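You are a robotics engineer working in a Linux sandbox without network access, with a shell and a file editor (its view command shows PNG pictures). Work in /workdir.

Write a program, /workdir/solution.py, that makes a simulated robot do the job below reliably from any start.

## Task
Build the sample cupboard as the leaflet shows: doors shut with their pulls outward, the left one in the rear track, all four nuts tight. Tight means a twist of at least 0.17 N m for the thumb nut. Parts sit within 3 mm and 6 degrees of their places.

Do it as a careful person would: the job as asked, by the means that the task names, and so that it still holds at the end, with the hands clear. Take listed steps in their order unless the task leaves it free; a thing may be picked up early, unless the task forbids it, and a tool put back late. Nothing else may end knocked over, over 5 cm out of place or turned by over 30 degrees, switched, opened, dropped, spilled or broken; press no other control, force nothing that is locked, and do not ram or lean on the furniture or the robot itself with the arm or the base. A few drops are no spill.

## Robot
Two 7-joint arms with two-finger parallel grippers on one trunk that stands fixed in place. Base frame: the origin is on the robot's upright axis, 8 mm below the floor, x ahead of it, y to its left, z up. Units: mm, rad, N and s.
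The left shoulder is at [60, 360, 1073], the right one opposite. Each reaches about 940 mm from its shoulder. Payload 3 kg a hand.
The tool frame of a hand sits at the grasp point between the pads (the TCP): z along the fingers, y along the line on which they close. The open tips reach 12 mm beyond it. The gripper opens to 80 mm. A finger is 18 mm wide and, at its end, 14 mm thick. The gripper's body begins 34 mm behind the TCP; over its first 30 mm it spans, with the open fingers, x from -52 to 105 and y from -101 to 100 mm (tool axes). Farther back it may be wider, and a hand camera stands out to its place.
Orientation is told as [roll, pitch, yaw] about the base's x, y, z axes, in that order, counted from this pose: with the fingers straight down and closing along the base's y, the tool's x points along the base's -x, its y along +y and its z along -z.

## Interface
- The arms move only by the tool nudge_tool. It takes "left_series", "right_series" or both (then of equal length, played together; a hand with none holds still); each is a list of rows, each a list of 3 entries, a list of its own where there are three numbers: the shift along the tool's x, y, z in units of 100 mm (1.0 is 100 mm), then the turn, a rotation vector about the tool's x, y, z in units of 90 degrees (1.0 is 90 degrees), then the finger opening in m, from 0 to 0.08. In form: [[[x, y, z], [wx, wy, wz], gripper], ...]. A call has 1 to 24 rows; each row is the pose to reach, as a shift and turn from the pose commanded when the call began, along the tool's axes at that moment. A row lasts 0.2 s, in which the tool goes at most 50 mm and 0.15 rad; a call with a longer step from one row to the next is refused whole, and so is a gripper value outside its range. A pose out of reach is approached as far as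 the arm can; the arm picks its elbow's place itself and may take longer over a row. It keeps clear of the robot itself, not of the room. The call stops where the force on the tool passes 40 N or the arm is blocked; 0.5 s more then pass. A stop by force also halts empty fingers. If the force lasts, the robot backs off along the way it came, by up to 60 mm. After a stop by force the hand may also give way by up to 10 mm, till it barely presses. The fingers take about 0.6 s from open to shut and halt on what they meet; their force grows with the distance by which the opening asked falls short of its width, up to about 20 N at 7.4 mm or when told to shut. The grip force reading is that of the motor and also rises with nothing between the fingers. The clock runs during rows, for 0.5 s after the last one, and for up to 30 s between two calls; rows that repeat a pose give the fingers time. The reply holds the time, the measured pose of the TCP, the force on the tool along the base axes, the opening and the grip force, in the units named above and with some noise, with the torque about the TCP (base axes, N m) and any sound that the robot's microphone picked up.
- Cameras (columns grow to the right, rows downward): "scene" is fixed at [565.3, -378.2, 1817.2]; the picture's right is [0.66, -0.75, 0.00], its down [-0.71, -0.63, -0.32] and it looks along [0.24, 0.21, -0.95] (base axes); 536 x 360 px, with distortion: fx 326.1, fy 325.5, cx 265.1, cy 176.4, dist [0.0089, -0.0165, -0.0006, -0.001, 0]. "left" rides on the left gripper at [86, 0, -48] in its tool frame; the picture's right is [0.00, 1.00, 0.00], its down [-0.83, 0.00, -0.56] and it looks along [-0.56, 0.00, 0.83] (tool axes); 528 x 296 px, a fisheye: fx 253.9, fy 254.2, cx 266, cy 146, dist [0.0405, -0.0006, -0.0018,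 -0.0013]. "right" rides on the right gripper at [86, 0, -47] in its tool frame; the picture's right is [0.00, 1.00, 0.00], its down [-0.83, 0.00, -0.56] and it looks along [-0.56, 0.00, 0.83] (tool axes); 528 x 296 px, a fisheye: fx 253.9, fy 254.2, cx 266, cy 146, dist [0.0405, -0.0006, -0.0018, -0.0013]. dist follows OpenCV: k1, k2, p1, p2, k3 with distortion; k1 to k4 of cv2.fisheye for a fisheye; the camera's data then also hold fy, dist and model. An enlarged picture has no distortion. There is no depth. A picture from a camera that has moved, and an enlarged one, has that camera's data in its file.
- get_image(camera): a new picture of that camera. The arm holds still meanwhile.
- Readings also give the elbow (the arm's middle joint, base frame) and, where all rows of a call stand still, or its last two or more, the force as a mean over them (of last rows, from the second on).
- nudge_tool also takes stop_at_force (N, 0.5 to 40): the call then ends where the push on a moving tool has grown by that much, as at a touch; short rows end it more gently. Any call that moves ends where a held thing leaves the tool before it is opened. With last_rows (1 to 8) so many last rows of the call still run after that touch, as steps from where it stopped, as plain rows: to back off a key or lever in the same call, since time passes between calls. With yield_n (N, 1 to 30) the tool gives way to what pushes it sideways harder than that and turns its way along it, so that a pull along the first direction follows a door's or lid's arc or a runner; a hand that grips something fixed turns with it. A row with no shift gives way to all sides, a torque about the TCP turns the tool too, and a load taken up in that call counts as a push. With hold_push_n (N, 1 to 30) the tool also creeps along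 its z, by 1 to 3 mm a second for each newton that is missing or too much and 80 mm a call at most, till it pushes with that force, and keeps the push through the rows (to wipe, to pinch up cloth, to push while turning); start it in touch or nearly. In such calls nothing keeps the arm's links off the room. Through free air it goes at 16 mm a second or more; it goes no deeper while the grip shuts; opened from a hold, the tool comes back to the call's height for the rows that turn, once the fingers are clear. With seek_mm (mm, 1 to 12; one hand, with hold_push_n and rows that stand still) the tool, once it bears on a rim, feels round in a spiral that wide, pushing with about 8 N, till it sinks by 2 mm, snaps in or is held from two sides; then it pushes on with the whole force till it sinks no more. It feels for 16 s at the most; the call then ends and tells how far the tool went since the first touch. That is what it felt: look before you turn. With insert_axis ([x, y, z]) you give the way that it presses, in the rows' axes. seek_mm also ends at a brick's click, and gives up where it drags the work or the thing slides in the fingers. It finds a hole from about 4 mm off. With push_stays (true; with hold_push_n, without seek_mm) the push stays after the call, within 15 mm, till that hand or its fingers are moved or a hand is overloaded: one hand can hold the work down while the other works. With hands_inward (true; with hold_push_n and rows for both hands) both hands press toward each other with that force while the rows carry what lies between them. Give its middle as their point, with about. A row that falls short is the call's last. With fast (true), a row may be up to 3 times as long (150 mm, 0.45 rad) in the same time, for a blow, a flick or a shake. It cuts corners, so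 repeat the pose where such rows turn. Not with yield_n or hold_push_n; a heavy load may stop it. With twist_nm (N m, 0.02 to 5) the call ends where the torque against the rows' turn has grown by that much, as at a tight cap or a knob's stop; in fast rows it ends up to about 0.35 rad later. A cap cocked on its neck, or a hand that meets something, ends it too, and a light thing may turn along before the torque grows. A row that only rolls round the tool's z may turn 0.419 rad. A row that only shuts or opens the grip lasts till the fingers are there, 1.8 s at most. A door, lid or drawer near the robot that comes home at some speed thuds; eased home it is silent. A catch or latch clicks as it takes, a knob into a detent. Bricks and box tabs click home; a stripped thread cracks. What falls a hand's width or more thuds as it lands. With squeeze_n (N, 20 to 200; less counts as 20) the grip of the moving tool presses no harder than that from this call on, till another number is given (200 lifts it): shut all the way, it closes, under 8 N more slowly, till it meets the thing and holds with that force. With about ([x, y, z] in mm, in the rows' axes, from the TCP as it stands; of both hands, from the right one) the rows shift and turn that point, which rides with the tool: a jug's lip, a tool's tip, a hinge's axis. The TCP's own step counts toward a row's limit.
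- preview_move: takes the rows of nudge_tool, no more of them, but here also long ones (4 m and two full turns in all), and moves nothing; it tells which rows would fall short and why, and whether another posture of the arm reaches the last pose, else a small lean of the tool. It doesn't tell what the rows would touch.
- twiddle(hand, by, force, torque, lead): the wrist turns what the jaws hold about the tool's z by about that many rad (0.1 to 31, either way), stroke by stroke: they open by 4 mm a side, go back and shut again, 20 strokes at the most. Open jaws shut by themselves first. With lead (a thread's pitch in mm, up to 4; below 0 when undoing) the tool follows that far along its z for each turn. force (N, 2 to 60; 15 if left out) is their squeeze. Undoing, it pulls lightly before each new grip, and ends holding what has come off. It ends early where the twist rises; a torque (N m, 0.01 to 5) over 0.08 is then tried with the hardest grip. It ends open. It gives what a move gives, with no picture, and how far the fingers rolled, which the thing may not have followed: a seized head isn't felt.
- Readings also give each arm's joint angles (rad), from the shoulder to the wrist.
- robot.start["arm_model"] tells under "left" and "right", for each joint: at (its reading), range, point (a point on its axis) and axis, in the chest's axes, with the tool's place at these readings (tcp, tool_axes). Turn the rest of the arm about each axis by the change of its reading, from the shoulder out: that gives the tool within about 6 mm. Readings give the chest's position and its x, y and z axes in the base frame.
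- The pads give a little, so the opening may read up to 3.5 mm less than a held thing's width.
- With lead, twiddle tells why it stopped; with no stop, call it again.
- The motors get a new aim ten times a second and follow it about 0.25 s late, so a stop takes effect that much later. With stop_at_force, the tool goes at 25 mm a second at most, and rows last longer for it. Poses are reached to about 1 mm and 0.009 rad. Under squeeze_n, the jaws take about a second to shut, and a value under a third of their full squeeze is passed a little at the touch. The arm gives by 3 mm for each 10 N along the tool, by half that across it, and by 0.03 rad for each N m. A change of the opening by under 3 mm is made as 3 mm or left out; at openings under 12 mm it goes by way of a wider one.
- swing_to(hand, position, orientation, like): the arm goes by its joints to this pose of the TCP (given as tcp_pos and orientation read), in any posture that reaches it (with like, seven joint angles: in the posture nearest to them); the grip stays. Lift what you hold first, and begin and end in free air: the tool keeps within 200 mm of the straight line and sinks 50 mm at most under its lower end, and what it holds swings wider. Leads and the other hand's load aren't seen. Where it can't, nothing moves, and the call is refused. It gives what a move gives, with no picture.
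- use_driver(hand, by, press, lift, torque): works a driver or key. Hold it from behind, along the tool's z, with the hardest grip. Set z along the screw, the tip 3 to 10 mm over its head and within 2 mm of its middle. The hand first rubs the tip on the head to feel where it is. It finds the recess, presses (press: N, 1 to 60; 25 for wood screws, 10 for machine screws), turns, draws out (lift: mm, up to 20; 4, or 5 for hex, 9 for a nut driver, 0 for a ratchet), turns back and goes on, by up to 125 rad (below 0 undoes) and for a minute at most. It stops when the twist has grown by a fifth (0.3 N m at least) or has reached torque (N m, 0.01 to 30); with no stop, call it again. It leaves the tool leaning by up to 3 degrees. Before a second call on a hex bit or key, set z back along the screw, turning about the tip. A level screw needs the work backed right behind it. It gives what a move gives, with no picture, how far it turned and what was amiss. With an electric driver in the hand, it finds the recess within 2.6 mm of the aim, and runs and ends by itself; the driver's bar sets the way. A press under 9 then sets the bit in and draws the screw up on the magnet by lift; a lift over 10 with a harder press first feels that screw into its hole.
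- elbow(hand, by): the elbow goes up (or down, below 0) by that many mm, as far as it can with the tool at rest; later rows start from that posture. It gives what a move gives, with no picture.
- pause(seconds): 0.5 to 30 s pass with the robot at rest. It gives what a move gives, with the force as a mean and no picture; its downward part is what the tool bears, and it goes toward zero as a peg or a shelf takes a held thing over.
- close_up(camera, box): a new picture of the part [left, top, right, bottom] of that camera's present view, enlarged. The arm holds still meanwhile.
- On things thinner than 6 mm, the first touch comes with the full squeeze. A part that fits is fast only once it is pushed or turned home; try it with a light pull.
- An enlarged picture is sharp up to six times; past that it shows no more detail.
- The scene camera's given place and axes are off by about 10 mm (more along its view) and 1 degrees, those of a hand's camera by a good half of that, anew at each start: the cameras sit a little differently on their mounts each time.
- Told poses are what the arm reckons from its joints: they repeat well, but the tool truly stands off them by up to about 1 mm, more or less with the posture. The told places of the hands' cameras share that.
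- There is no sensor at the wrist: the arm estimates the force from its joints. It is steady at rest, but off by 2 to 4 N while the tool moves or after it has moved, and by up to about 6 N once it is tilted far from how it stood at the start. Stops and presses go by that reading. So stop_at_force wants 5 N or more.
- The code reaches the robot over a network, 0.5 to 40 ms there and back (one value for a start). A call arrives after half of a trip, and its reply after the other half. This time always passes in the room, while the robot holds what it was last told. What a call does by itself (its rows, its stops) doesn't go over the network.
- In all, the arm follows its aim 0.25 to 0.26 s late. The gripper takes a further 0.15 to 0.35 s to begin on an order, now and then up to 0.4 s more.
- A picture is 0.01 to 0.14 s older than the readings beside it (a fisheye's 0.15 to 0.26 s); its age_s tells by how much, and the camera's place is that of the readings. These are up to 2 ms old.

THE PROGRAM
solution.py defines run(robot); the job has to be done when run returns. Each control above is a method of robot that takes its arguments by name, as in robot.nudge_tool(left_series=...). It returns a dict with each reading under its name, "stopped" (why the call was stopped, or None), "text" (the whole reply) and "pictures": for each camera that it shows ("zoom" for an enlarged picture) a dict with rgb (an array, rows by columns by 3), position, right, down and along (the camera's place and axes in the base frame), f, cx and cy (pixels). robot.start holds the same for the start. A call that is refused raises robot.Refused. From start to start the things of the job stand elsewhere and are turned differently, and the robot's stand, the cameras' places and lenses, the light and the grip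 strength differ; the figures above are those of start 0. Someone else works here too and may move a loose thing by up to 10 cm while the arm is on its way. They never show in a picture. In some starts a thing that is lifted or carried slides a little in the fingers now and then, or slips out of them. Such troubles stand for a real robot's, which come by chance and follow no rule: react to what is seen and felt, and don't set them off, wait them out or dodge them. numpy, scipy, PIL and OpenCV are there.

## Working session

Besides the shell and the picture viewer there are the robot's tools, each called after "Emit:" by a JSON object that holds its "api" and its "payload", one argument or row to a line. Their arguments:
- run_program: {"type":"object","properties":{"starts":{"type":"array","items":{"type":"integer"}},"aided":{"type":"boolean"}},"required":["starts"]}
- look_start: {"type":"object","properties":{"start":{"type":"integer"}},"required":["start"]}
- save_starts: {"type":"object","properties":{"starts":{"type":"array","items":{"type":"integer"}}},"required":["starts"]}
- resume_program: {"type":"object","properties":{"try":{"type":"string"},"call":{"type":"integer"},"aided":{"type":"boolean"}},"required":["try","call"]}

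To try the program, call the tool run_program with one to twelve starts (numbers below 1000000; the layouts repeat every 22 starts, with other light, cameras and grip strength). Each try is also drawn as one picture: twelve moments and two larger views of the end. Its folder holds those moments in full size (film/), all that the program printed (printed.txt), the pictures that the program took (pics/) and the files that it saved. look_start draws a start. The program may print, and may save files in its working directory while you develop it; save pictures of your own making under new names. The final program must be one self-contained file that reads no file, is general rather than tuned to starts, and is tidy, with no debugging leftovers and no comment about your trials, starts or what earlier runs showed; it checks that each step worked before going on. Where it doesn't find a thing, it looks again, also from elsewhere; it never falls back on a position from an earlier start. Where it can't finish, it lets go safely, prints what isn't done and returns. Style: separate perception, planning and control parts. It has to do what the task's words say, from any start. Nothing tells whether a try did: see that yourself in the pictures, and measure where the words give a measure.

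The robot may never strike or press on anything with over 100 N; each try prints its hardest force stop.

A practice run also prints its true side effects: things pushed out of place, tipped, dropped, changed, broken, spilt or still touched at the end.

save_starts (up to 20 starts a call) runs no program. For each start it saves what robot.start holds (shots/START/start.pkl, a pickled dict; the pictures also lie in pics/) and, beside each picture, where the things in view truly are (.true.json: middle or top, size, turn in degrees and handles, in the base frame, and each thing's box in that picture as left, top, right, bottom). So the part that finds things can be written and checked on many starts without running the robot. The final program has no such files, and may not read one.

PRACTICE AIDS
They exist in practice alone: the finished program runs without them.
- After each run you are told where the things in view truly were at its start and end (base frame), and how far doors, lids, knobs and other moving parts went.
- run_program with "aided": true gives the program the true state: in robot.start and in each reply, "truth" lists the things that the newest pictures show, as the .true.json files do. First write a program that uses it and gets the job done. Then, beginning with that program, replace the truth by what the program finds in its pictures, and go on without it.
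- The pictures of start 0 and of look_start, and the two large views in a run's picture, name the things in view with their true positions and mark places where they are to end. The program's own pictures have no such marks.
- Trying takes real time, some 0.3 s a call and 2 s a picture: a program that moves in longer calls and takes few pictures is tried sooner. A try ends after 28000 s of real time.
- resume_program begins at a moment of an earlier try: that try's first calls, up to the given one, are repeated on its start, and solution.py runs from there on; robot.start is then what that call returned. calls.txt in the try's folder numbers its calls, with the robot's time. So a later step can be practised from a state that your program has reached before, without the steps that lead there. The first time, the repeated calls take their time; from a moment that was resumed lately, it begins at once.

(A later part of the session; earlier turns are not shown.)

Emit:
{"api": "run_program", "payload": {
  "starts": [271,284,285,287,288,289,290,291,292,293,294,295]
}}

```text
start 271: the program ran to its end; ended at 1775 s after 1219 calls; force stops 8, the hardest at 137 N; side effects: cab nut1 is still touched; picture: runs/058_start271/film.png
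truly, at the start (base frame, mm): cupboard base middle [627.0, 83.0, 827.0], turned -77.0 degrees; corner post middle [585.0, -166.0, 819.0], turned -71.0 degrees; corner post middle [642.0, -146.0, 819.0], turned -71.0 degrees; corner post middle [699.0, -126.0, 819.0], turned -71.0 degrees; corner post middle [755.0, -107.0, 819.0], turned -71.0 degrees; back panel middle [592.0, 455.0, 816.0], turned -62.0 degrees; side panel middle [515.0, 323.0, 816.0], turned -62.0 degrees; sliding door middle [453.0, 451.0, 814.0], turned -62.0 degrees; side panel middle [570.0, 352.0, 816.0], turned -62.0 degrees; sliding door middle [508.0, 480.0, 814.0], turned -62.0 degrees; divider panel middle [442.0, 340.0, 785.0], turned -62.0 degrees; lipped shelf middle [753.0, 129.0, 754.0], turned -80.0 degrees; cupboard top middle [711.0, -289.0, 775.0], turned -173.0 degrees; thumb nut middle [485.0, 212.0, 750.0], turned 128.0 degrees; thumb nut middle [477.0, 150.0, 750.0], turned -124.0 degrees; thumb nut middle [496.0, 92.0, 750.0], turned 72.0 degrees
truly, at the end (base frame, mm): cupboard base middle [562.0, 130.0, 840.0], turned -91.0 degrees; corner post middle [618.0, 264.0, 845.0], turned 0.0 degrees; corner post middle [615.0, -5.0, 823.0], turned -91.0 degrees; corner post middle [505.0, -4.0, 828.0], turned 0.0 degrees; corner post middle [508.0, 265.0, 850.0], turned -1.0 degrees; back panel middle [617.0, 129.0, 834.0], turned -91.0 degrees; side panel middle [561.0, 1.0, 826.0], turned 179.0 degrees; sliding door middle [502.0, 73.0, 835.0], turned 89.0 degrees; side panel middle [562.0, 259.0, 847.0], turned -1.0 degrees; sliding door middle [514.0, 186.0, 843.0], turned -91.0 degrees; divider panel middle [561.0, 131.0, 806.0], turned 180.0 degrees; lipped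 shelf middle [561.0, 127.0, 852.0], turned -90.0 degrees; cupboard top middle [565.0, 123.0, 920.0], turned -91.0 degrees; thumb nut middle [512.0, 259.0, 933.0], turned 156.0 degrees; thumb nut middle [313.0, 280.0, 1176.0], turned 23.0 degrees; thumb nut middle [508.0, -10.0, 911.0], turned 12.0 degrees
Stopped, as the left arm was stopped on its way. Not done: rear left nut.

start 284: the program ran to its end; ended at 1849 s after 1276 calls; force stops 0; side effects: none; picture: runs/058_start284/film.png
truly, at the start (base frame, mm): cupboard base middle [691.0, 77.0, 822.0], turned -88.0 degrees; corner post middle [632.0, -149.0, 814.0], turned -89.0 degrees; corner post middle [692.0, -149.0, 814.0], turned -89.0 degrees; corner post middle [752.0, -148.0, 814.0], turned -89.0 degrees; corner post middle [812.0, -147.0, 814.0], turned -89.0 degrees; back panel middle [789.0, 378.0, 811.0], turned -96.0 degrees; side panel middle [652.0, 312.0, 811.0], turned -96.0 degrees; sliding door middle [673.0, 453.0, 809.0], turned -96.0 degrees; side panel middle [713.0, 306.0, 811.0], turned -96.0 degrees; sliding door middle [734.0, 446.0, 809.0], turned -96.0 degrees; divider panel middle [601.0, 368.0, 780.0], turned -96.0 degrees; lipped shelf middle [827.0, 80.0, 749.0], turned -91.0 degrees; cupboard top middle [716.0, -319.0, 770.0], turned 154.0 degrees; thumb nut middle [572.0, 185.0, 745.0], turned -89.0 degrees; thumb nut middle [579.0, 79.0, 745.0], turned -76.0 degrees; thumb nut middle [571.0, -43.0, 745.0], turned -1.0 degrees
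truly, at the end (base frame, mm): cupboard base middle [581.0, 60.0, 822.0], turned -89.0 degrees; corner post middle [524.0, 194.0, 818.0], turned -89.0 degrees; corner post middle [634.0, 196.0, 818.0], turned 1.0 degrees; corner post middle [638.0, -74.0, 818.0], turned 1.0 degrees; corner post middle [527.0, -76.0, 818.0], turned -179.0 degrees; back panel middle [636.0, 61.0, 818.0], turned -89.0 degrees; side panel middle [580.0, 189.0, 818.0], turned 1.0 degrees; sliding door middle [531.0, 116.0, 818.0], turned -89.0 degrees; side panel middle [583.0, -69.0, 818.0], turned -179.0 degrees; sliding door middle [521.0, 1.0, 818.0], turned 91.0 degrees; divider panel middle [581.0, 60.0, 787.0], turned -179.0 degrees; lipped shelf middle [580.0, 60.0, 834.0], turned -89.0 degrees; cupboard top middle [581.0, 60.0, 902.0], turned -89.0 degrees; thumb nut middle [524.0, 194.0, 901.0], turned -53.0 degrees; thumb nut middle [637.0, -74.0, 901.0], turned -43.0 degrees; thumb nut middle [634.0, 196.0, 901.0], turned 76.0 degrees
The cupboard is built.

start 285: the program ran to its end; ended at 1997 s after 1300 calls; force stops 0; side effects: none; picture: runs/058_start285/film.png
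truly, at the start (base frame, mm): cupboard base middle [637.0, 64.0, 830.0], turned -86.0 degrees; corner post middle [541.0, -141.0, 823.0], turned -94.0 degrees; corner post middle [601.0, -146.0, 823.0], turned -94.0 degrees; corner post middle [661.0, -151.0, 823.0], turned -94.0 degrees; corner post middle [721.0, -155.0, 823.0], turned -94.0 degrees; back panel middle [762.0, 441.0, 819.0], turned -85.0 degrees; side panel middle [640.0, 350.0, 819.0], turned -85.0 degrees; sliding door middle [633.0, 492.0, 818.0], turned -85.0 degrees; side panel middle [702.0, 356.0, 819.0], turned -85.0 degrees; sliding door middle [695.0, 498.0, 818.0], turned -85.0 degrees; divider panel middle [580.0, 395.0, 789.0], turned -85.0 degrees; lipped shelf middle [775.0, 167.0, 758.0], turned -88.0 degrees; cupboard top middle [728.0, -321.0, 779.0], turned -169.0 degrees; thumb nut middle [459.0, 218.0, 754.0], turned -168.0 degrees; thumb nut middle [504.0, 159.0, 754.0], turned -43.0 degrees; thumb nut middle [526.0, 4.0, 754.0], turned 24.0 degrees
truly, at the end (base frame, mm): cupboard base middle [521.0, 78.0, 830.0], turned -87.0 degrees; corner post middle [460.0, 211.0, 827.0], turned 2.0 degrees; corner post middle [472.0, -59.0, 827.0], turned -87.0 degrees; corner post middle [570.0, 215.0, 827.0], turned 2.0 degrees; corner post middle [581.0, -55.0, 827.0], turned -87.0 degrees; back panel middle [576.0, 81.0, 826.0], turned -87.0 degrees; side panel middle [514.0, 207.0, 826.0], turned 2.0 degrees; sliding door middle [469.0, 134.0, 827.0], turned -87.0 degrees; side panel middle [526.0, -51.0, 826.0], turned -177.0 degrees; sliding door middle [463.0, 18.0, 827.0], turned 92.0 degrees; divider panel middle [521.0, 78.0, 796.0], turned -177.0 degrees; lipped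 shelf middle [521.0, 78.0, 842.0], turned -87.0 degrees; cupboard top middle [521.0, 77.0, 911.0], turned -87.0 degrees; thumb nut middle [460.0, 211.0, 910.0], turned -95.0 degrees; thumb nut middle [472.0, -59.0, 910.0], turned -66.0 degrees; thumb nut middle [582.0, -54.0, 910.0], turned 92.0 degrees
The cupboard is built.

start 287: the program ran to its end; ended at 2356 s after 1512 calls; force stops 0; side effects: none; picture: runs/058_start287/film.png
truly, at the start (base frame, mm): cupboard base middle [700.0, -54.0, 823.0], turned -91.0 degrees; corner post middle [563.0, -280.0, 815.0], turned -98.0 degrees; corner post middle [623.0, -288.0, 815.0], turned -98.0 degrees; corner post middle [682.0, -296.0, 815.0], turned -98.0 degrees; corner post middle [742.0, -304.0, 815.0], turned -98.0 degrees; back panel middle [815.0, 253.0, 812.0], turned -94.0 degrees; side panel middle [679.0, 184.0, 812.0], turned -94.0 degrees; sliding door middle [696.0, 325.0, 810.0], turned -94.0 degrees; side panel middle [741.0, 179.0, 812.0], turned -94.0 degrees; sliding door middle [758.0, 320.0, 810.0], turned -94.0 degrees; divider panel middle [627.0, 238.0, 781.0], turned -94.0 degrees; lipped shelf middle [843.0, -48.0, 750.0], turned -95.0 degrees; cupboard top middle [675.0, -459.0, 771.0], turned 157.0 degrees; thumb nut middle [569.0, 112.0, 746.0], turned 36.0 degrees; thumb nut middle [575.0, -45.0, 746.0], turned -94.0 degrees; thumb nut middle [541.0, -111.0, 746.0], turned 177.0 degrees
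truly, at the end (base frame, mm): cupboard base middle [590.0, -45.0, 823.0], turned -95.0 degrees; corner post middle [522.0, -174.0, 819.0], turned -6.0 degrees; corner post middle [632.0, -184.0, 819.0], turned -95.0 degrees; corner post middle [548.0, 95.0, 819.0], turned -6.0 degrees; corner post middle [657.0, 84.0, 819.0], turned -4.0 degrees; back panel middle [645.0, -50.0, 819.0], turned -96.0 degrees; side panel middle [578.0, -174.0, 819.0], turned 175.0 degrees; sliding door middle [546.0, 16.0, 819.0], turned -95.0 degrees; side panel middle [601.0, 83.0, 819.0], turned -6.0 degrees; sliding door middle [802.0, 230.0, 773.0], turned -152.0 degrees; divider panel middle [590.0, -45.0, 788.0], turned 175.0 degrees; lipped shelf middle [590.0, -45.0, 835.0], turned -96.0 degrees; cupboard top middle [675.0, -459.0, 771.0], turned 157.0 degrees; thumb nut middle [805.0, -253.0, 746.0], turned 165.0 degrees; thumb nut middle [795.0, -370.0, 746.0], turned -51.0 degrees; thumb nut middle [807.0, -315.0, 746.0], turned -124.0 degrees
Stopped, as the door can't be brought to its place by either arm. Not done: right door, top, rear left nut, rear right nut, front left nut, front right nut.

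start 288: the program ran to its end; ended at 1847 s after 1255 calls; force stops 0; side effects: none; picture: runs/058_start288/film.png
truly, at the start (base frame, mm): cupboard base middle [714.0, 8.0, 832.0], turned -94.0 degrees; corner post middle [666.0, -248.0, 824.0], turned -80.0 degrees; corner post middle [725.0, -237.0, 824.0], turned -80.0 degrees; corner post middle [784.0, -227.0, 824.0], turned -80.0 degrees; corner post middle [843.0, -216.0, 824.0], turned -80.0 degrees; back panel middle [878.0, 344.0, 821.0], turned -79.0 degrees; side panel middle [766.0, 241.0, 821.0], turned -79.0 degrees; sliding door middle [745.0, 381.0, 819.0], turned -79.0 degrees; side panel middle [827.0, 253.0, 821.0], turned -79.0 degrees; sliding door middle [806.0, 393.0, 819.0], turned -79.0 degrees; divider panel middle [702.0, 279.0, 790.0], turned -79.0 degrees; lipped shelf middle [858.0, 9.0, 759.0], turned -94.0 degrees; cupboard top middle [699.0, -389.0, 780.0], turned -177.0 degrees; thumb nut middle [600.0, 205.0, 755.0], turned 133.0 degrees; thumb nut middle [590.0, 114.0, 755.0], turned 12.0 degrees; thumb nut middle [568.0, -104.0, 755.0], turned -163.0 degrees
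truly, at the end (base frame, mm): cupboard base middle [618.0, -7.0, 832.0], turned -94.0 degrees; corner post middle [572.0, 132.0, 828.0], turned -94.0 degrees; corner post middle [682.0, 124.0, 828.0], turned 86.0 degrees; corner post middle [664.0, -146.0, 828.0], turned -4.0 degrees; corner post middle [555.0, -138.0, 828.0], turned -4.0 degrees; back panel middle [673.0, -11.0, 828.0], turned -94.0 degrees; side panel middle [610.0, -136.0, 828.0], turned 176.0 degrees; sliding door middle [573.0, 54.0, 828.0], turned -94.0 degrees; side panel middle [627.0, 122.0, 828.0], turned -4.0 degrees; sliding door middle [553.0, -61.0, 828.0], turned 86.0 degrees; divider panel middle [618.0, -7.0, 797.0], turned 176.0 degrees; lipped shelf middle [618.0, -8.0, 844.0], turned 87.0 degrees; cupboard top middle [619.0, -6.0, 912.0], turned -94.0 degrees; thumb nut middle [664.0, -145.0, 911.0], turned 64.0 degrees; thumb nut middle [682.0, 124.0, 911.0], turned -4.0 degrees; thumb nut middle [554.0, -138.0, 911.0], turned 179.0 degrees
The cupboard is built.

start 289: the program ran to its end; ended at 1924 s after 1258 calls; force stops 0; side effects: none; picture: runs/058_start289/film.png
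truly, at the start (base frame, mm): cupboard base middle [697.0, 224.0, 815.0], turned -74.0 degrees; corner post middle [659.0, 14.0, 808.0], turned -76.0 degrees; corner post middle [717.0, 28.0, 808.0], turned -76.0 degrees; corner post middle [775.0, 42.0, 808.0], turned -76.0 degrees; corner post middle [834.0, 56.0, 808.0], turned -76.0 degrees; back panel middle [705.0, 606.0, 805.0], turned -82.0 degrees; side panel middle [586.0, 509.0, 805.0], turned -82.0 degrees; sliding door middle [573.0, 651.0, 803.0], turned -82.0 degrees; side panel middle [648.0, 518.0, 805.0], turned -82.0 degrees; sliding door middle [635.0, 659.0, 803.0], turned -82.0 degrees; divider panel middle [524.0, 552.0, 774.0], turned -82.0 degrees; lipped shelf middle [844.0, 310.0, 743.0], turned -73.0 degrees; cupboard top middle [811.0, -121.0, 764.0], turned 176.0 degrees; thumb nut middle [524.0, 369.0, 739.0], turned 6.0 degrees; thumb nut middle [594.0, 408.0, 739.0], turned -50.0 degrees; thumb nut middle [558.0, 256.0, 739.0], turned 66.0 degrees
truly, at the end (base frame, mm): cupboard base middle [588.0, 200.0, 815.0], turned -79.0 degrees; corner post middle [669.0, 79.0, 812.0], turned -78.0 degrees; corner post middle [616.0, 343.0, 812.0], turned -168.0 degrees; corner post middle [508.0, 322.0, 812.0], turned 101.0 degrees; corner post middle [561.0, 57.0, 812.0], turned 12.0 degrees; back panel middle [643.0, 211.0, 812.0], turned -79.0 degrees; side panel middle [614.0, 74.0, 812.0], turned -169.0 degrees; sliding door middle [540.0, 132.0, 812.0], turned 101.0 degrees; side panel middle [564.0, 326.0, 812.0], turned 11.0 degrees; sliding door middle [529.0, 247.0, 812.0], turned -79.0 degrees; divider panel middle [589.0, 200.0, 781.0], turned -169.0 degrees; lipped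 shelf middle [589.0, 201.0, 828.0], turned -79.0 degrees; cupboard top middle [588.0, 200.0, 896.0], turned -79.0 degrees; thumb nut middle [616.0, 343.0, 895.0], turned 46.0 degrees; thumb nut middle [669.0, 78.0, 895.0], turned -146.0 degrees; thumb nut middle [508.0, 322.0, 895.0], turned 106.0 degrees
The cupboard is built.

start 290: the program ran to its end; ended at 1916 s after 1314 calls; force stops 0; side effects: none; picture: runs/058_start290/film.png
truly, at the start (base frame, mm): cupboard base middle [593.0, -25.0, 831.0], turned -99.0 degrees; corner post middle [540.0, -276.0, 823.0], turned -96.0 degrees; corner post middle [599.0, -283.0, 823.0], turned -96.0 degrees; corner post middle [659.0, -289.0, 823.0], turned -96.0 degrees; corner post middle [719.0, -295.0, 823.0], turned -96.0 degrees; back panel middle [826.0, 248.0, 820.0], turned -103.0 degrees; side panel middle [681.0, 200.0, 820.0], turned -103.0 degrees; sliding door middle [720.0, 337.0, 818.0], turned -103.0 degrees; side panel middle [741.0, 186.0, 820.0], turned -103.0 degrees; sliding door middle [780.0, 322.0, 818.0], turned -103.0 degrees; divider panel middle [638.0, 262.0, 789.0], turned -103.0 degrees; lipped shelf middle [747.0, -78.0, 758.0], turned -109.0 degrees; cupboard top middle [564.0, -409.0, 779.0], turned 173.0 degrees; thumb nut middle [487.0, 155.0, 754.0], turned 82.0 degrees; thumb nut middle [486.0, 4.0, 754.0], turned -20.0 degrees; thumb nut middle [462.0, -140.0, 754.0], turned 84.0 degrees
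truly, at the end (base frame, mm): cupboard base middle [503.0, -33.0, 831.0], turned -99.0 degrees; corner post middle [537.0, -175.0, 827.0], turned -99.0 degrees; corner post middle [428.0, -158.0, 827.0], turned -8.0 degrees; corner post middle [578.0, 92.0, 827.0], turned -10.0 degrees; corner post middle [469.0, 109.0, 827.0], turned -9.0 degrees; back panel middle [558.0, -42.0, 827.0], turned -99.0 degrees; side panel middle [484.0, -161.0, 827.0], turned 171.0 degrees; sliding door middle [463.0, 31.0, 827.0], turned -99.0 degrees; side panel middle [523.0, 95.0, 827.0], turned -9.0 degrees; sliding door middle [434.0, -81.0, 827.0], turned 81.0 degrees; divider panel middle [503.0, -33.0, 796.0], turned 171.0 degrees; lipped shelf middle [504.0, -33.0, 843.0], turned -99.0 degrees; cupboard top middle [504.0, -33.0, 911.0], turned -99.0 degrees; thumb nut middle [537.0, -175.0, 910.0], turned 55.0 degrees; thumb nut middle [470.0, 109.0, 910.0], turned -93.0 degrees; thumb nut middle [428.0, -158.0, 910.0], turned -123.0 degrees
The cupboard is built.

start 291: the program ran to its end; ended at 1896 s after 1250 calls; force stops 0; side effects: none; picture: runs/058_start291/film.png
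truly, at the start (base frame, mm): cupboard base middle [577.0, -193.0, 816.0], turned -102.0 degrees; corner post middle [400.0, -384.0, 809.0], turned -101.0 degrees; corner post middle [459.0, -396.0, 809.0], turned -101.0 degrees; corner post middle [517.0, -408.0, 809.0], turned -101.0 degrees; corner post middle [576.0, -420.0, 809.0], turned -101.0 degrees; back panel middle [743.0, 140.0, 805.0], turned -88.0 degrees; side panel middle [616.0, 56.0, 805.0], turned -88.0 degrees; sliding door middle [617.0, 198.0, 804.0], turned -88.0 degrees; side panel middle [678.0, 58.0, 805.0], turned -88.0 degrees; sliding door middle [679.0, 200.0, 804.0], turned -88.0 degrees; divider panel middle [558.0, 105.0, 775.0], turned -88.0 degrees; lipped shelf middle [721.0, -264.0, 744.0], turned -110.0 degrees; cupboard top middle [497.0, -563.0, 765.0], turned 170.0 degrees; thumb nut middle [484.0, -64.0, 740.0], turned 52.0 degrees; thumb nut middle [485.0, -125.0, 740.0], turned -92.0 degrees; thumb nut middle [429.0, -192.0, 740.0], turned -162.0 degrees
truly, at the end (base frame, mm): cupboard base middle [478.0, -169.0, 816.0], turned -101.0 degrees; corner post middle [450.0, -26.0, 813.0], turned -13.0 degrees; corner post middle [558.0, -48.0, 813.0], turned -101.0 degrees; corner post middle [505.0, -312.0, 813.0], turned -101.0 degrees; corner post middle [397.0, -290.0, 813.0], turned -101.0 degrees; back panel middle [531.0, -180.0, 812.0], turned -101.0 degrees; side panel middle [503.0, -43.0, 812.0], turned -11.0 degrees; sliding door middle [441.0, -103.0, 813.0], turned -101.0 degrees; side panel middle [451.0, -295.0, 812.0], turned 169.0 degrees; sliding door middle [407.0, -213.0, 813.0], turned 79.0 degrees; divider panel middle [477.0, -168.0, 782.0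], turned 169.0 degrees; lipped shelf middle [477.0, -169.0, 828.0], turned -102.0 degrees; cupboard top middle [478.0, -168.0, 897.0], turned -101.0 degrees; thumb nut middle [505.0, -312.0, 896.0], turned -147.0 degrees; thumb nut middle [450.0, -26.0, 896.0], turned -27.0 degrees; thumb nut middle [558.0, -47.0, 896.0], turned 164.0 degrees
The cupboard is built.

start 292: the program ran to its end; ended at 1960 s after 1337 calls; force stops 0; side effects: none; picture: runs/058_start292/film.png
truly, at the start (base frame, mm): cupboard base middle [607.0, 161.0, 834.0], turned -81.0 degrees; corner post middle [569.0, -92.0, 826.0], turned -90.0 degrees; corner post middle [629.0, -92.0, 826.0], turned -90.0 degrees; corner post middle [689.0, -92.0, 826.0], turned -90.0 degrees; corner post middle [749.0, -92.0, 826.0], turned -90.0 degrees; back panel middle [695.0, 474.0, 823.0], turned -86.0 degrees; side panel middle [571.0, 385.0, 823.0], turned -86.0 degrees; sliding door middle [567.0, 527.0, 821.0], turned -86.0 degrees; side panel middle [633.0, 389.0, 823.0], turned -86.0 degrees; sliding door middle [628.0, 531.0, 821.0], turned -86.0 degrees; divider panel middle [512.0, 430.0, 792.0], turned -86.0 degrees; lipped shelf middle [738.0, 156.0, 761.0], turned -82.0 degrees; cupboard top middle [728.0, -236.0, 782.0], turned -165.0 degrees; thumb nut middle [446.0, 233.0, 757.0], turned 169.0 degrees; thumb nut middle [466.0, 184.0, 757.0], turned -20.0 degrees; thumb nut middle [419.0, 168.0, 757.0], turned -85.0 degrees
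truly, at the end (base frame, mm): cupboard base middle [487.0, 123.0, 834.0], turned -82.0 degrees; corner post middle [561.0, -3.0, 830.0], turned -81.0 degrees; corner post middle [414.0, 248.0, 830.0], turned -172.0 degrees; corner post middle [523.0, 264.0, 830.0], turned 8.0 degrees; corner post middle [452.0, -19.0, 830.0], turned -82.0 degrees; back panel middle [542.0, 130.0, 830.0], turned -82.0 degrees; side panel middle [506.0, -5.0, 830.0], turned -172.0 degrees; sliding door middle [435.0, 57.0, 830.0], turned 98.0 degrees; side panel middle [469.0, 250.0, 830.0], turned 8.0 degrees; sliding door middle [430.0, 172.0, 830.0], turned -82.0 degrees; divider panel middle [488.0, 122.0, 799.0], turned -172.0 degrees; lipped shelf middle [488.0, 123.0, 846.0], turned -82.0 degrees; cupboard top middle [488.0, 123.0, 914.0], turned -82.0 degrees; thumb nut middle [413.0, 248.0, 913.0], turned 113.0 degrees; thumb nut middle [452.0, -19.0, 913.0], turned -29.0 degrees; thumb nut middle [522.0, 264.0, 913.0], turned -109.0 degrees
The cupboard is built.

start 293: the program ran to its end; ended at 2005 s after 1361 calls; force stops 0; side effects: none; picture: runs/058_start293/film.png
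truly, at the start (base frame, mm): cupboard base middle [627.0, 83.0, 827.0], turned -77.0 degrees; corner post middle [585.0, -166.0, 819.0], turned -71.0 degrees; corner post middle [642.0, -146.0, 819.0], turned -71.0 degrees; corner post middle [699.0, -126.0, 819.0], turned -71.0 degrees; corner post middle [755.0, -107.0, 819.0], turned -71.0 degrees; back panel middle [592.0, 455.0, 816.0], turned -62.0 degrees; side panel middle [515.0, 323.0, 816.0], turned -62.0 degrees; sliding door middle [453.0, 451.0, 814.0], turned -62.0 degrees; side panel middle [570.0, 352.0, 816.0], turned -62.0 degrees; sliding door middle [508.0, 480.0, 814.0], turned -62.0 degrees; divider panel middle [442.0, 340.0, 785.0], turned -62.0 degrees; lipped shelf middle [753.0, 129.0, 754.0], turned -80.0 degrees; cupboard top middle [711.0, -289.0, 775.0], turned -173.0 degrees; thumb nut middle [485.0, 212.0, 750.0], turned 128.0 degrees; thumb nut middle [477.0, 150.0, 750.0], turned -124.0 degrees; thumb nut middle [496.0, 92.0, 750.0], turned 72.0 degrees
truly, at the end (base frame, mm): cupboard base middle [529.0, 60.0, 827.0], turned -77.0 degrees; corner post middle [552.0, 204.0, 823.0], turned 14.0 degrees; corner post middle [506.0, -84.0, 823.0], turned -77.0 degrees; corner post middle [614.0, -58.0, 823.0], turned -77.0 degrees; corner post middle [444.0, 179.0, 823.0], turned 13.0 degrees; back panel middle [583.0, 74.0, 823.0], turned -77.0 degrees; side panel middle [559.0, -65.0, 823.0], turned -167.0 degrees; sliding door middle [483.0, -10.0, 823.0], turned 103.0 degrees; side panel middle [500.0, 185.0, 823.0], turned 14.0 degrees; sliding door middle [468.0, 105.0, 823.0], turned -77.0 degrees; divider panel middle [528.0, 60.0, 792.0], turned -166.0 degrees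; lipped shelf middle [531.0, 60.0, 839.0], turned -77.0 degrees; cupboard top middle [529.0, 60.0, 907.0], turned -77.0 degrees; thumb nut middle [552.0, 204.0, 906.0], turned 175.0 degrees; thumb nut middle [507.0, -84.0, 906.0], turned -84.0 degrees; thumb nut middle [445.0, 179.0, 906.0], turned 70.0 degrees
The cupboard is built.

start 294: the program ran to its end; ended at 1872 s after 1298 calls; force stops 0; side effects: none; picture: runs/058_start294/film.png
truly, at the start (base frame, mm): cupboard base middle [725.0, 74.0, 817.0], turned -86.0 degrees; corner post middle [653.0, -151.0, 809.0], turned -85.0 degrees; corner post middle [713.0, -146.0, 809.0], turned -85.0 degrees; corner post middle [772.0, -141.0, 809.0], turned -85.0 degrees; corner post middle [832.0, -135.0, 809.0], turned -85.0 degrees; back panel middle [860.0, 422.0, 806.0], turned -95.0 degrees; side panel middle [724.0, 353.0, 806.0], turned -95.0 degrees; sliding door middle [742.0, 494.0, 804.0], turned -95.0 degrees; side panel middle [786.0, 348.0, 806.0], turned -95.0 degrees; sliding door middle [804.0, 489.0, 804.0], turned -95.0 degrees; divider panel middle [672.0, 408.0, 775.0], turned -95.0 degrees; lipped shelf middle [857.0, 120.0, 744.0], turned -86.0 degrees; cupboard top middle [759.0, -263.0, 765.0], turned -177.0 degrees; thumb nut middle [596.0, 240.0, 740.0], turned -115.0 degrees; thumb nut middle [611.0, 133.0, 740.0], turned -79.0 degrees; thumb nut middle [556.0, 61.0, 740.0], turned 10.0 degrees
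truly, at the end (base frame, mm): cupboard base middle [607.0, 72.0, 817.0], turned -85.0 degrees; corner post middle [648.0, 212.0, 813.0], turned 6.0 degrees; corner post middle [675.0, -57.0, 813.0], turned -84.0 degrees; corner post middle [539.0, 201.0, 813.0], turned 5.0 degrees; corner post middle [565.0, -68.0, 813.0], turned -174.0 degrees; back panel middle [661.0, 78.0, 813.0], turned -84.0 degrees; side panel middle [594.0, 200.0, 813.0], turned 5.0 degrees; sliding door middle [552.0, 125.0, 813.0], turned -85.0 degrees; side panel middle [619.0, -56.0, 813.0], turned -174.0 degrees; sliding door middle [551.0, 9.0, 813.0], turned 95.0 degrees; divider panel middle [607.0, 72.0, 782.0], turned -174.0 degrees; lipped shelf middle [607.0, 72.0, 829.0], turned -84.0 degrees; cupboard top middle [607.0, 72.0, 897.0], turned -84.0 degrees; thumb nut middle [674.0, -57.0, 896.0], turned -169.0 degrees; thumb nut middle [539.0, 201.0, 896.0], turned -137.0 degrees; thumb nut middle [648.0, 212.0, 896.0], turned -49.0 degrees
The cupboard is built.

start 295: the program ran to its end; ended at 1923 s after 1311 calls; force stops 0; side effects: none; picture: runs/058_start295/film.png
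truly, at the start (base frame, mm): cupboard base middle [740.0, -52.0, 815.0], turned -99.0 degrees; corner post middle [625.0, -262.0, 808.0], turned -97.0 degrees; corner post middle [684.0, -269.0, 808.0], turned -97.0 degrees; corner post middle [744.0, -277.0, 808.0], turned -97.0 degrees; corner post middle [803.0, -285.0, 808.0], turned -97.0 degrees; back panel middle [901.0, 294.0, 804.0], turned -86.0 degrees; side panel middle [777.0, 205.0, 804.0], turned -86.0 degrees; sliding door middle [773.0, 347.0, 803.0], turned -86.0 degrees; side panel middle [839.0, 210.0, 804.0], turned -86.0 degrees; sliding door middle [835.0, 352.0, 803.0], turned -86.0 degrees; divider panel middle [718.0, 251.0, 774.0], turned -86.0 degrees; lipped shelf middle [903.0, -89.0, 743.0], turned -95.0 degrees; cupboard top middle [731.0, -468.0, 764.0], turned -178.0 degrees; thumb nut middle [586.0, 51.0, 739.0], turned -34.0 degrees; thumb nut middle [604.0, -7.0, 739.0], turned 101.0 degrees; thumb nut middle [612.0, -102.0, 739.0], turned -83.0 degrees
truly, at the end (base frame, mm): cupboard base middle [647.0, -46.0, 815.0], turned -95.0 degrees; corner post middle [690.0, -185.0, 812.0], turned -3.0 degrees; corner post middle [580.0, -176.0, 812.0], turned -95.0 degrees; corner post middle [713.0, 84.0, 812.0], turned 85.0 degrees; corner post middle [603.0, 93.0, 812.0], turned -95.0 degrees; back panel middle [701.0, -50.0, 811.0], turned -95.0 degrees; side panel middle [636.0, -175.0, 811.0], turned 175.0 degrees; sliding door middle [603.0, 14.0, 812.0], turned -95.0 degrees; side panel middle [658.0, 82.0, 811.0], turned -5.0 degrees; sliding door middle [581.0, -98.0, 812.0], turned 85.0 degrees; divider panel middle [646.0, -47.0, 781.0], turned 175.0 degrees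; lipped shelf middle [647.0, -46.0, 827.0], turned -95.0 degrees; cupboard top middle [647.0, -46.0, 896.0], turned -95.0 degrees; thumb nut middle [714.0, 84.0, 895.0], turned -48.0 degrees; thumb nut middle [604.0, 93.0, 895.0], turned 131.0 degrees; thumb nut middle [690.0, -185.0, 895.0], turned -17.0 degrees
The cupboard is built.
```

```bash
cd /workdir; ls runs/058_start271 | head; grep -n -i "stop" runs/058_start271/calls.txt | cut -c1-220 | grep -v stop_at_force | head -20; tail -5 runs/058_start271/calls.txt | cut -c1-250; ls runs/058_start271/pics | wc -l; ls runs/058_start271/pics | tail -12
```

```text
calls.txt
film
film.png
pics
printed.txt
solution.py
1215 1769.3 s nudge_tool
1216 1770.1 s nudge_tool
1217 1771.3 s swing_to
1218 1771.4 s preview_move
1219 1775.1 s nudge_tool
428
950_zoom.json
950_zoom.png
955_zoom.json
955_zoom.png
958_zoom.json
958_zoom.png
961_zoom.json
961_zoom.png
968_zoom.json
968_zoom.png
969_zoom.json
969_zoom.png
```

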